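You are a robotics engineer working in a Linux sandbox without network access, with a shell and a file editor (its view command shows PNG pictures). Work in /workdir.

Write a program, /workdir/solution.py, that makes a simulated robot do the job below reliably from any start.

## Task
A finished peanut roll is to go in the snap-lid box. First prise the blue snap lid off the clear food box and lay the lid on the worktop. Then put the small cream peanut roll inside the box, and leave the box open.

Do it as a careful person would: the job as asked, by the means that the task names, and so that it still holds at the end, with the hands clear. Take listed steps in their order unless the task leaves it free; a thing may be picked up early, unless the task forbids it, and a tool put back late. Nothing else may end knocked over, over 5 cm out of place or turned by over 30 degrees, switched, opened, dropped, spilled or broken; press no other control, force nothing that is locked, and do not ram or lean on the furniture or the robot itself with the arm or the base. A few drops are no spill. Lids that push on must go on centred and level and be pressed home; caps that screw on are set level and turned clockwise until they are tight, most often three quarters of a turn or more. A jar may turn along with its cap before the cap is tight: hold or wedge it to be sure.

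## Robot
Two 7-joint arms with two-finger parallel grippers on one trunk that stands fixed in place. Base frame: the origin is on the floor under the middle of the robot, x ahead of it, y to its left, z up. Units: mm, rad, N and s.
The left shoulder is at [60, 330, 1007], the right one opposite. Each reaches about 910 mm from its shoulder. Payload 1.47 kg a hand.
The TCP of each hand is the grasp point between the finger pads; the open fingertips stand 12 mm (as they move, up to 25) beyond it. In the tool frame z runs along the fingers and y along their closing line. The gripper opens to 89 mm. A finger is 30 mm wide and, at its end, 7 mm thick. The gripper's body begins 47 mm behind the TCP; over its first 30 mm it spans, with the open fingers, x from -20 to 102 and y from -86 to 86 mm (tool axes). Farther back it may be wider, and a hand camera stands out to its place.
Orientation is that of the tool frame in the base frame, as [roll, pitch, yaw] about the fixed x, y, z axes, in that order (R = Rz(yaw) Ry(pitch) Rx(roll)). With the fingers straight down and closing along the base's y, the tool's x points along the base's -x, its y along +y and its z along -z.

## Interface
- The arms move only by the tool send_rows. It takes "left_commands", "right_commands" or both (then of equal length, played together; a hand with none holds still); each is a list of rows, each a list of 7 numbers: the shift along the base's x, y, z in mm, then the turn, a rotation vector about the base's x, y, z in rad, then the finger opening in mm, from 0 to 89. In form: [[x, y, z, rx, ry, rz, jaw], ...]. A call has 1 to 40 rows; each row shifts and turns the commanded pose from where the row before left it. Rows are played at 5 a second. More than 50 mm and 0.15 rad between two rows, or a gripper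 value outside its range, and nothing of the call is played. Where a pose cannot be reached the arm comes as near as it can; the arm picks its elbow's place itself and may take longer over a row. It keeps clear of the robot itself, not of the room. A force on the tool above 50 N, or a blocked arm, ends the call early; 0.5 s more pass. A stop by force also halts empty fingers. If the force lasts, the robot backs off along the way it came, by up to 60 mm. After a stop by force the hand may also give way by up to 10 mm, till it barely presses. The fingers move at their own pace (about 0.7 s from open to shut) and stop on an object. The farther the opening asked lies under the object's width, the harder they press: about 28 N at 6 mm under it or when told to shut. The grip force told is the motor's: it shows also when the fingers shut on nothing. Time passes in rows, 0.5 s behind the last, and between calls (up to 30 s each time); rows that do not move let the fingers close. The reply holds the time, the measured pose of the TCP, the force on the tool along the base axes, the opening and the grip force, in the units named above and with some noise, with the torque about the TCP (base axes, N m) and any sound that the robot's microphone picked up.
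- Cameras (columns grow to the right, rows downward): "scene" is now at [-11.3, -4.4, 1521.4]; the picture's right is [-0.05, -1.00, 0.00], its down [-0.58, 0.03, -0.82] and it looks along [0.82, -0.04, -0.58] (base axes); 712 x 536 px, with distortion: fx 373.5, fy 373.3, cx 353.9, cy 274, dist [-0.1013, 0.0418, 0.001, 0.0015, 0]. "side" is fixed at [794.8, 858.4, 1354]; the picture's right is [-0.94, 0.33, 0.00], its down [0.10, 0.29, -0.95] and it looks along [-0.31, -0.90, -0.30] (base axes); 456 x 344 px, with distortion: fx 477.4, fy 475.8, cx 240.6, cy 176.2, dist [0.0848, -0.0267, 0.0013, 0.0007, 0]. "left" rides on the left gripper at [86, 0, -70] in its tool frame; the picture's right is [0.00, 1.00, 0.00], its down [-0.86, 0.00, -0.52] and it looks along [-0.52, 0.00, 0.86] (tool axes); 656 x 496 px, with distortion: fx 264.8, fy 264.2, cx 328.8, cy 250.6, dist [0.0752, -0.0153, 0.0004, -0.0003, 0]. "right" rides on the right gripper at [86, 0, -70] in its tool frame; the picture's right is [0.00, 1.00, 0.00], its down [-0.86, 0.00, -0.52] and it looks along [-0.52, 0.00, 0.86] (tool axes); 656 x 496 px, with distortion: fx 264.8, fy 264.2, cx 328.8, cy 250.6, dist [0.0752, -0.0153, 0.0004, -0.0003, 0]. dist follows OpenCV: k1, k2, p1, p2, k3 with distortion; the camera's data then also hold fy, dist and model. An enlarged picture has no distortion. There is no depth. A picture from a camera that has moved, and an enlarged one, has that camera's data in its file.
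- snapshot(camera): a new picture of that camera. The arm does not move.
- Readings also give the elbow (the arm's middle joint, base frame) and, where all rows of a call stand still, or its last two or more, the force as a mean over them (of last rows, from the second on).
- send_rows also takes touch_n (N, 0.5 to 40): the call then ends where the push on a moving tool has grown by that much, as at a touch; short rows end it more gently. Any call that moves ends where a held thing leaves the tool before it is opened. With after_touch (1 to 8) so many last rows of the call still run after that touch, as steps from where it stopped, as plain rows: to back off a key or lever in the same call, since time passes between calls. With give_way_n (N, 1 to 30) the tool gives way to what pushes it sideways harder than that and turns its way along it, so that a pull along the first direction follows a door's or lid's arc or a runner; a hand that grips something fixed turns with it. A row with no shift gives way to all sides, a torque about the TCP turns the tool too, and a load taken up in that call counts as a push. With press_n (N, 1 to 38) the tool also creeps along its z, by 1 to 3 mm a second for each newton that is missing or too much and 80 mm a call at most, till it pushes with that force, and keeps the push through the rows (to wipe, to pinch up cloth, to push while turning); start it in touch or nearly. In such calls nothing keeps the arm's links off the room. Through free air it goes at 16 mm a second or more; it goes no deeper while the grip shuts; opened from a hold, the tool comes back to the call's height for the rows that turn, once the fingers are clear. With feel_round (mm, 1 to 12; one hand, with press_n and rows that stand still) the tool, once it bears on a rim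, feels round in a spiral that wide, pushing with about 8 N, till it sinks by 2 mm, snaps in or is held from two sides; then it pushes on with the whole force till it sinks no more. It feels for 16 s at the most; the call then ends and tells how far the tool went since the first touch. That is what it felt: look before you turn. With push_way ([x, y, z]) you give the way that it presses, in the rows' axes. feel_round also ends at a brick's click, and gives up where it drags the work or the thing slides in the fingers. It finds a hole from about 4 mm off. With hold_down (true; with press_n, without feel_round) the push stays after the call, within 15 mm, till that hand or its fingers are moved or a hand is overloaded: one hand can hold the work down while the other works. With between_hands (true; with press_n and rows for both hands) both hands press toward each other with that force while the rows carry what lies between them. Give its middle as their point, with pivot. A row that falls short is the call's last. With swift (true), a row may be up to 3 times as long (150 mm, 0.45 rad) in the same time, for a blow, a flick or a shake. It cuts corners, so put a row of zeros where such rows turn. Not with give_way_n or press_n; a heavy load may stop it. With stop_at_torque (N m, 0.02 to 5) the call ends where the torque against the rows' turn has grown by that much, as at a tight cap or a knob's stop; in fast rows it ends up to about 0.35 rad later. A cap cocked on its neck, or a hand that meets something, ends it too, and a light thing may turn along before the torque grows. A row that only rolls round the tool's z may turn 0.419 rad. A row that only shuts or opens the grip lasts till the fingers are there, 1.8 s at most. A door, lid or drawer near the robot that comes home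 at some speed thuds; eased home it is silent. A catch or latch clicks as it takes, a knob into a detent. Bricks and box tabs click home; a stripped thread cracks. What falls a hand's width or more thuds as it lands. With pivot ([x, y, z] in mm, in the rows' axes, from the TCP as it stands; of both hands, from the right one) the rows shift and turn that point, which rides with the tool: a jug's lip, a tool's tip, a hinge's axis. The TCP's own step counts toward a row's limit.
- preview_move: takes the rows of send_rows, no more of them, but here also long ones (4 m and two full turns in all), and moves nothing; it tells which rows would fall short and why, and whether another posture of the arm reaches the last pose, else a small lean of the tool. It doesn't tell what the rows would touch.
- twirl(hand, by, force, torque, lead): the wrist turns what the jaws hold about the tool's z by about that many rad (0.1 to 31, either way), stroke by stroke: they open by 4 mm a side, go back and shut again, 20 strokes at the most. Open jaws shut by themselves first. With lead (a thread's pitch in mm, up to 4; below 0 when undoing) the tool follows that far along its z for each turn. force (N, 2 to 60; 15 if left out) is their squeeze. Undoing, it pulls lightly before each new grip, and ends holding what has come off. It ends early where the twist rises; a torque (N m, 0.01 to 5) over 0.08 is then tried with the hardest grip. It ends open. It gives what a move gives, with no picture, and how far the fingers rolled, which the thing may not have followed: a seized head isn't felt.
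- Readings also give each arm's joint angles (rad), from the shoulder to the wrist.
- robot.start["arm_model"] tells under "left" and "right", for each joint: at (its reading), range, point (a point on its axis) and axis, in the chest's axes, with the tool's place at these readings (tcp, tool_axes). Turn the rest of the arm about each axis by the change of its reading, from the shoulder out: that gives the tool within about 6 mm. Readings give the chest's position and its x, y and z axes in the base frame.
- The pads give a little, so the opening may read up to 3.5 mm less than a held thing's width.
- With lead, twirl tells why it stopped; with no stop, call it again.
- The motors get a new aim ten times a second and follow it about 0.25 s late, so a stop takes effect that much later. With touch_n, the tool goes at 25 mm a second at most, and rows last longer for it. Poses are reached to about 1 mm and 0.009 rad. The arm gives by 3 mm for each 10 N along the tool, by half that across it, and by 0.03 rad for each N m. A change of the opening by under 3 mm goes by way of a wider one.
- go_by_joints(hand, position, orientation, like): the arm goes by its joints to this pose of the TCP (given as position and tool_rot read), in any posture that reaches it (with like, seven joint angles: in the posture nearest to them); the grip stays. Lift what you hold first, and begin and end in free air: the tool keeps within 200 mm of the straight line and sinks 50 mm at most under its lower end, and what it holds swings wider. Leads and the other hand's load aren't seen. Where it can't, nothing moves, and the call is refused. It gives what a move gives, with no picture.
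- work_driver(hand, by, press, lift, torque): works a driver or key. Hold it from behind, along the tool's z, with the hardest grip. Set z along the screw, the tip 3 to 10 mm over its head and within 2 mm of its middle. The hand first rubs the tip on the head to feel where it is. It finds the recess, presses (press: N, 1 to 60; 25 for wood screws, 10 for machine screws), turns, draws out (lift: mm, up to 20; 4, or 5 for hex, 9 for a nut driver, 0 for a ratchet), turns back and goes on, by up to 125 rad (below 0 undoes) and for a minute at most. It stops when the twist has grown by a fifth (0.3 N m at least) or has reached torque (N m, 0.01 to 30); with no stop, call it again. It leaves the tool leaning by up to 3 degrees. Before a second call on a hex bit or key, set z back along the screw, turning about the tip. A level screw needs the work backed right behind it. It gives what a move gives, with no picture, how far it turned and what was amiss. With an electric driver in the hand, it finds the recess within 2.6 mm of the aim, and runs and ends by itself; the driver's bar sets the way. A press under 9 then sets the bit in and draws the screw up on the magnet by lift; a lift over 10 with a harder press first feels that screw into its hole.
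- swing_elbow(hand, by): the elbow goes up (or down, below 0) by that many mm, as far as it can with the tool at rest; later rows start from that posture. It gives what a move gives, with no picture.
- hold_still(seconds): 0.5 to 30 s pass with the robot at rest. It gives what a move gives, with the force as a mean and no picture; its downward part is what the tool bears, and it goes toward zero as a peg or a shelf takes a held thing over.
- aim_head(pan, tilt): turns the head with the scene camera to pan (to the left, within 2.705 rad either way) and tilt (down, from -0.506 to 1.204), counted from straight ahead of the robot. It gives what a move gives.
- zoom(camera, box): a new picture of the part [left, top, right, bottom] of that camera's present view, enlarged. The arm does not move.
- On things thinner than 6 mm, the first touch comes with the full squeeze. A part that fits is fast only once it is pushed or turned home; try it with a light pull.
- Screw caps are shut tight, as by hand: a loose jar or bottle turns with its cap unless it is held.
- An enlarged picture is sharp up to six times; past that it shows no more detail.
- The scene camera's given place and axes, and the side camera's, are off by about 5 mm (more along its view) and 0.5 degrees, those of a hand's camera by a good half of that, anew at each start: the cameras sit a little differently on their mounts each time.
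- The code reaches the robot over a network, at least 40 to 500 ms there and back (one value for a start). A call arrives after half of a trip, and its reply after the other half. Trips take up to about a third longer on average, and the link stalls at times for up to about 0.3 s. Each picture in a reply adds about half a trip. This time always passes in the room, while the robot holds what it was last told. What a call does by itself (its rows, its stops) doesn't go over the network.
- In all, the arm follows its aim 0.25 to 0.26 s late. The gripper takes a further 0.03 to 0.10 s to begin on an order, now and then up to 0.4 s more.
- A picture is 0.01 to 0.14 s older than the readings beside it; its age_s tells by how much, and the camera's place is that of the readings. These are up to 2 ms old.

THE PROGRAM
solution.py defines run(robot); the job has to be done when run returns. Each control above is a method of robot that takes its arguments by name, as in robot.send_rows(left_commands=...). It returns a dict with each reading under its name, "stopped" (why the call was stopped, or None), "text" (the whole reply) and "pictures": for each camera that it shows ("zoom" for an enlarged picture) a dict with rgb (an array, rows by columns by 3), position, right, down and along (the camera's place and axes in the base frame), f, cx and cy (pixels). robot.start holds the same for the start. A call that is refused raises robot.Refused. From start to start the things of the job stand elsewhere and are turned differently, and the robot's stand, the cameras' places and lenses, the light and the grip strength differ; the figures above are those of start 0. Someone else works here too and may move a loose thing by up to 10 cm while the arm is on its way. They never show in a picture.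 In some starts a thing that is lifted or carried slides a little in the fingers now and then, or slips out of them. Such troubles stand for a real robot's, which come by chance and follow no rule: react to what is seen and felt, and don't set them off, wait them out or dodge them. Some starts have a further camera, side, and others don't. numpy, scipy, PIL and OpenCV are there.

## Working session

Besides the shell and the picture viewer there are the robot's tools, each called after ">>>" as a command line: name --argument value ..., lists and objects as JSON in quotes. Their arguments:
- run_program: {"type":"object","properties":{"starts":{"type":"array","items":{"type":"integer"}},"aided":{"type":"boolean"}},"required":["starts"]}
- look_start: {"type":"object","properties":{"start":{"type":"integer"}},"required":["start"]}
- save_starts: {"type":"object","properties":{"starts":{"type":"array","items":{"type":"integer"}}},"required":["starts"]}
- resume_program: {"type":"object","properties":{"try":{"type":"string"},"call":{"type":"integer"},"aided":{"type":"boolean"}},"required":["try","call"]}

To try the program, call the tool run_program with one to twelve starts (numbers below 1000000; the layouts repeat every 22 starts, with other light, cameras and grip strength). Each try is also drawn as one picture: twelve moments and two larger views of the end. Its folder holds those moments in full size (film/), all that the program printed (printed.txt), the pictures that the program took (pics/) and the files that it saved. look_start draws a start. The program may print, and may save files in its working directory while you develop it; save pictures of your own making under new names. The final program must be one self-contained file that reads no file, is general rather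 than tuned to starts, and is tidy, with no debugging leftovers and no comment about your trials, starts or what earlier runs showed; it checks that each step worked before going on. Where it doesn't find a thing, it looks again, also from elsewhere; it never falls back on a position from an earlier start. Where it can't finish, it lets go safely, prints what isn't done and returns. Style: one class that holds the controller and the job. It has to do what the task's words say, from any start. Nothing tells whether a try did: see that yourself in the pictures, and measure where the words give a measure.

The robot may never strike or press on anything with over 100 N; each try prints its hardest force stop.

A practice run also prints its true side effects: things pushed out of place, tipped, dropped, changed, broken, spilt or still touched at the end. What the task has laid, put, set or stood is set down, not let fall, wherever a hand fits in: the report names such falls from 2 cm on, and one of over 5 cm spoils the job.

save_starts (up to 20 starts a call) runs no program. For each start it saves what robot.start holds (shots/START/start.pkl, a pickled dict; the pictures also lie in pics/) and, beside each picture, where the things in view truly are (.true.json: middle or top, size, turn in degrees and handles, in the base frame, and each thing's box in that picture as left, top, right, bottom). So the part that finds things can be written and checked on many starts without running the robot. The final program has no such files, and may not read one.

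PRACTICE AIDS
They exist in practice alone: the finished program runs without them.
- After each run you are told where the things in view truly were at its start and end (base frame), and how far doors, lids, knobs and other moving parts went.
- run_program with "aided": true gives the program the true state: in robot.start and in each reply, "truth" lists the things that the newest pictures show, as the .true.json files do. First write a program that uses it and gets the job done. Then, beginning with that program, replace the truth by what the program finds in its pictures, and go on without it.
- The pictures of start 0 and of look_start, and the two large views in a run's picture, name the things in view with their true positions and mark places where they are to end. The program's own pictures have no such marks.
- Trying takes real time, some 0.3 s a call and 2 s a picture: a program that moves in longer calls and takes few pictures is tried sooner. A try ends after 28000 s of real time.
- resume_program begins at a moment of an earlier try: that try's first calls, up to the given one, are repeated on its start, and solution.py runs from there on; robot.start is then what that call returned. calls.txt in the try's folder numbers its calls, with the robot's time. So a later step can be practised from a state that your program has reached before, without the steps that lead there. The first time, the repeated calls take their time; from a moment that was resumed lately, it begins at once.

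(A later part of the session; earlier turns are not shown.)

```bash
cd /workdir && cmp solution.py dev/final_038.py && echo same && python3 -c "import ast;ast.parse(open('solution.py').read());print('parses')" && wc -l solution.py && grep -nE "truth|open\(|pickle|imwrite|\.save\(|np\.load" solution.py; grep -nE "^class |^def |^import |^from " solution.py
```

```text
same
parses
1148 solution.py
7:import itertools
8:import math
9:import re
11:import cv2
12:import numpy as np
13:from scipy.optimize import least_squares
14:from scipy.spatial.transform import Rotation
61:def turn(axis, degrees):
65:def wrap(degrees, period=360):
69:def place(pose, point):
74:def outline(shape, height):
88:def outside(points, pose, shape):
97:def narrowest(points):
106:def tip_reach(opening):
111:def hand_parts(opening):
135:def pointing_down(azimuth, tilt=0, side_tilt=0):
143:def project(view, points):
157:def sample(view, image, points):
165:def level_grid(low, high, cell, height):
171:def disc(diameter):
176:class RollBoxer:
1147:def run(robot):
```

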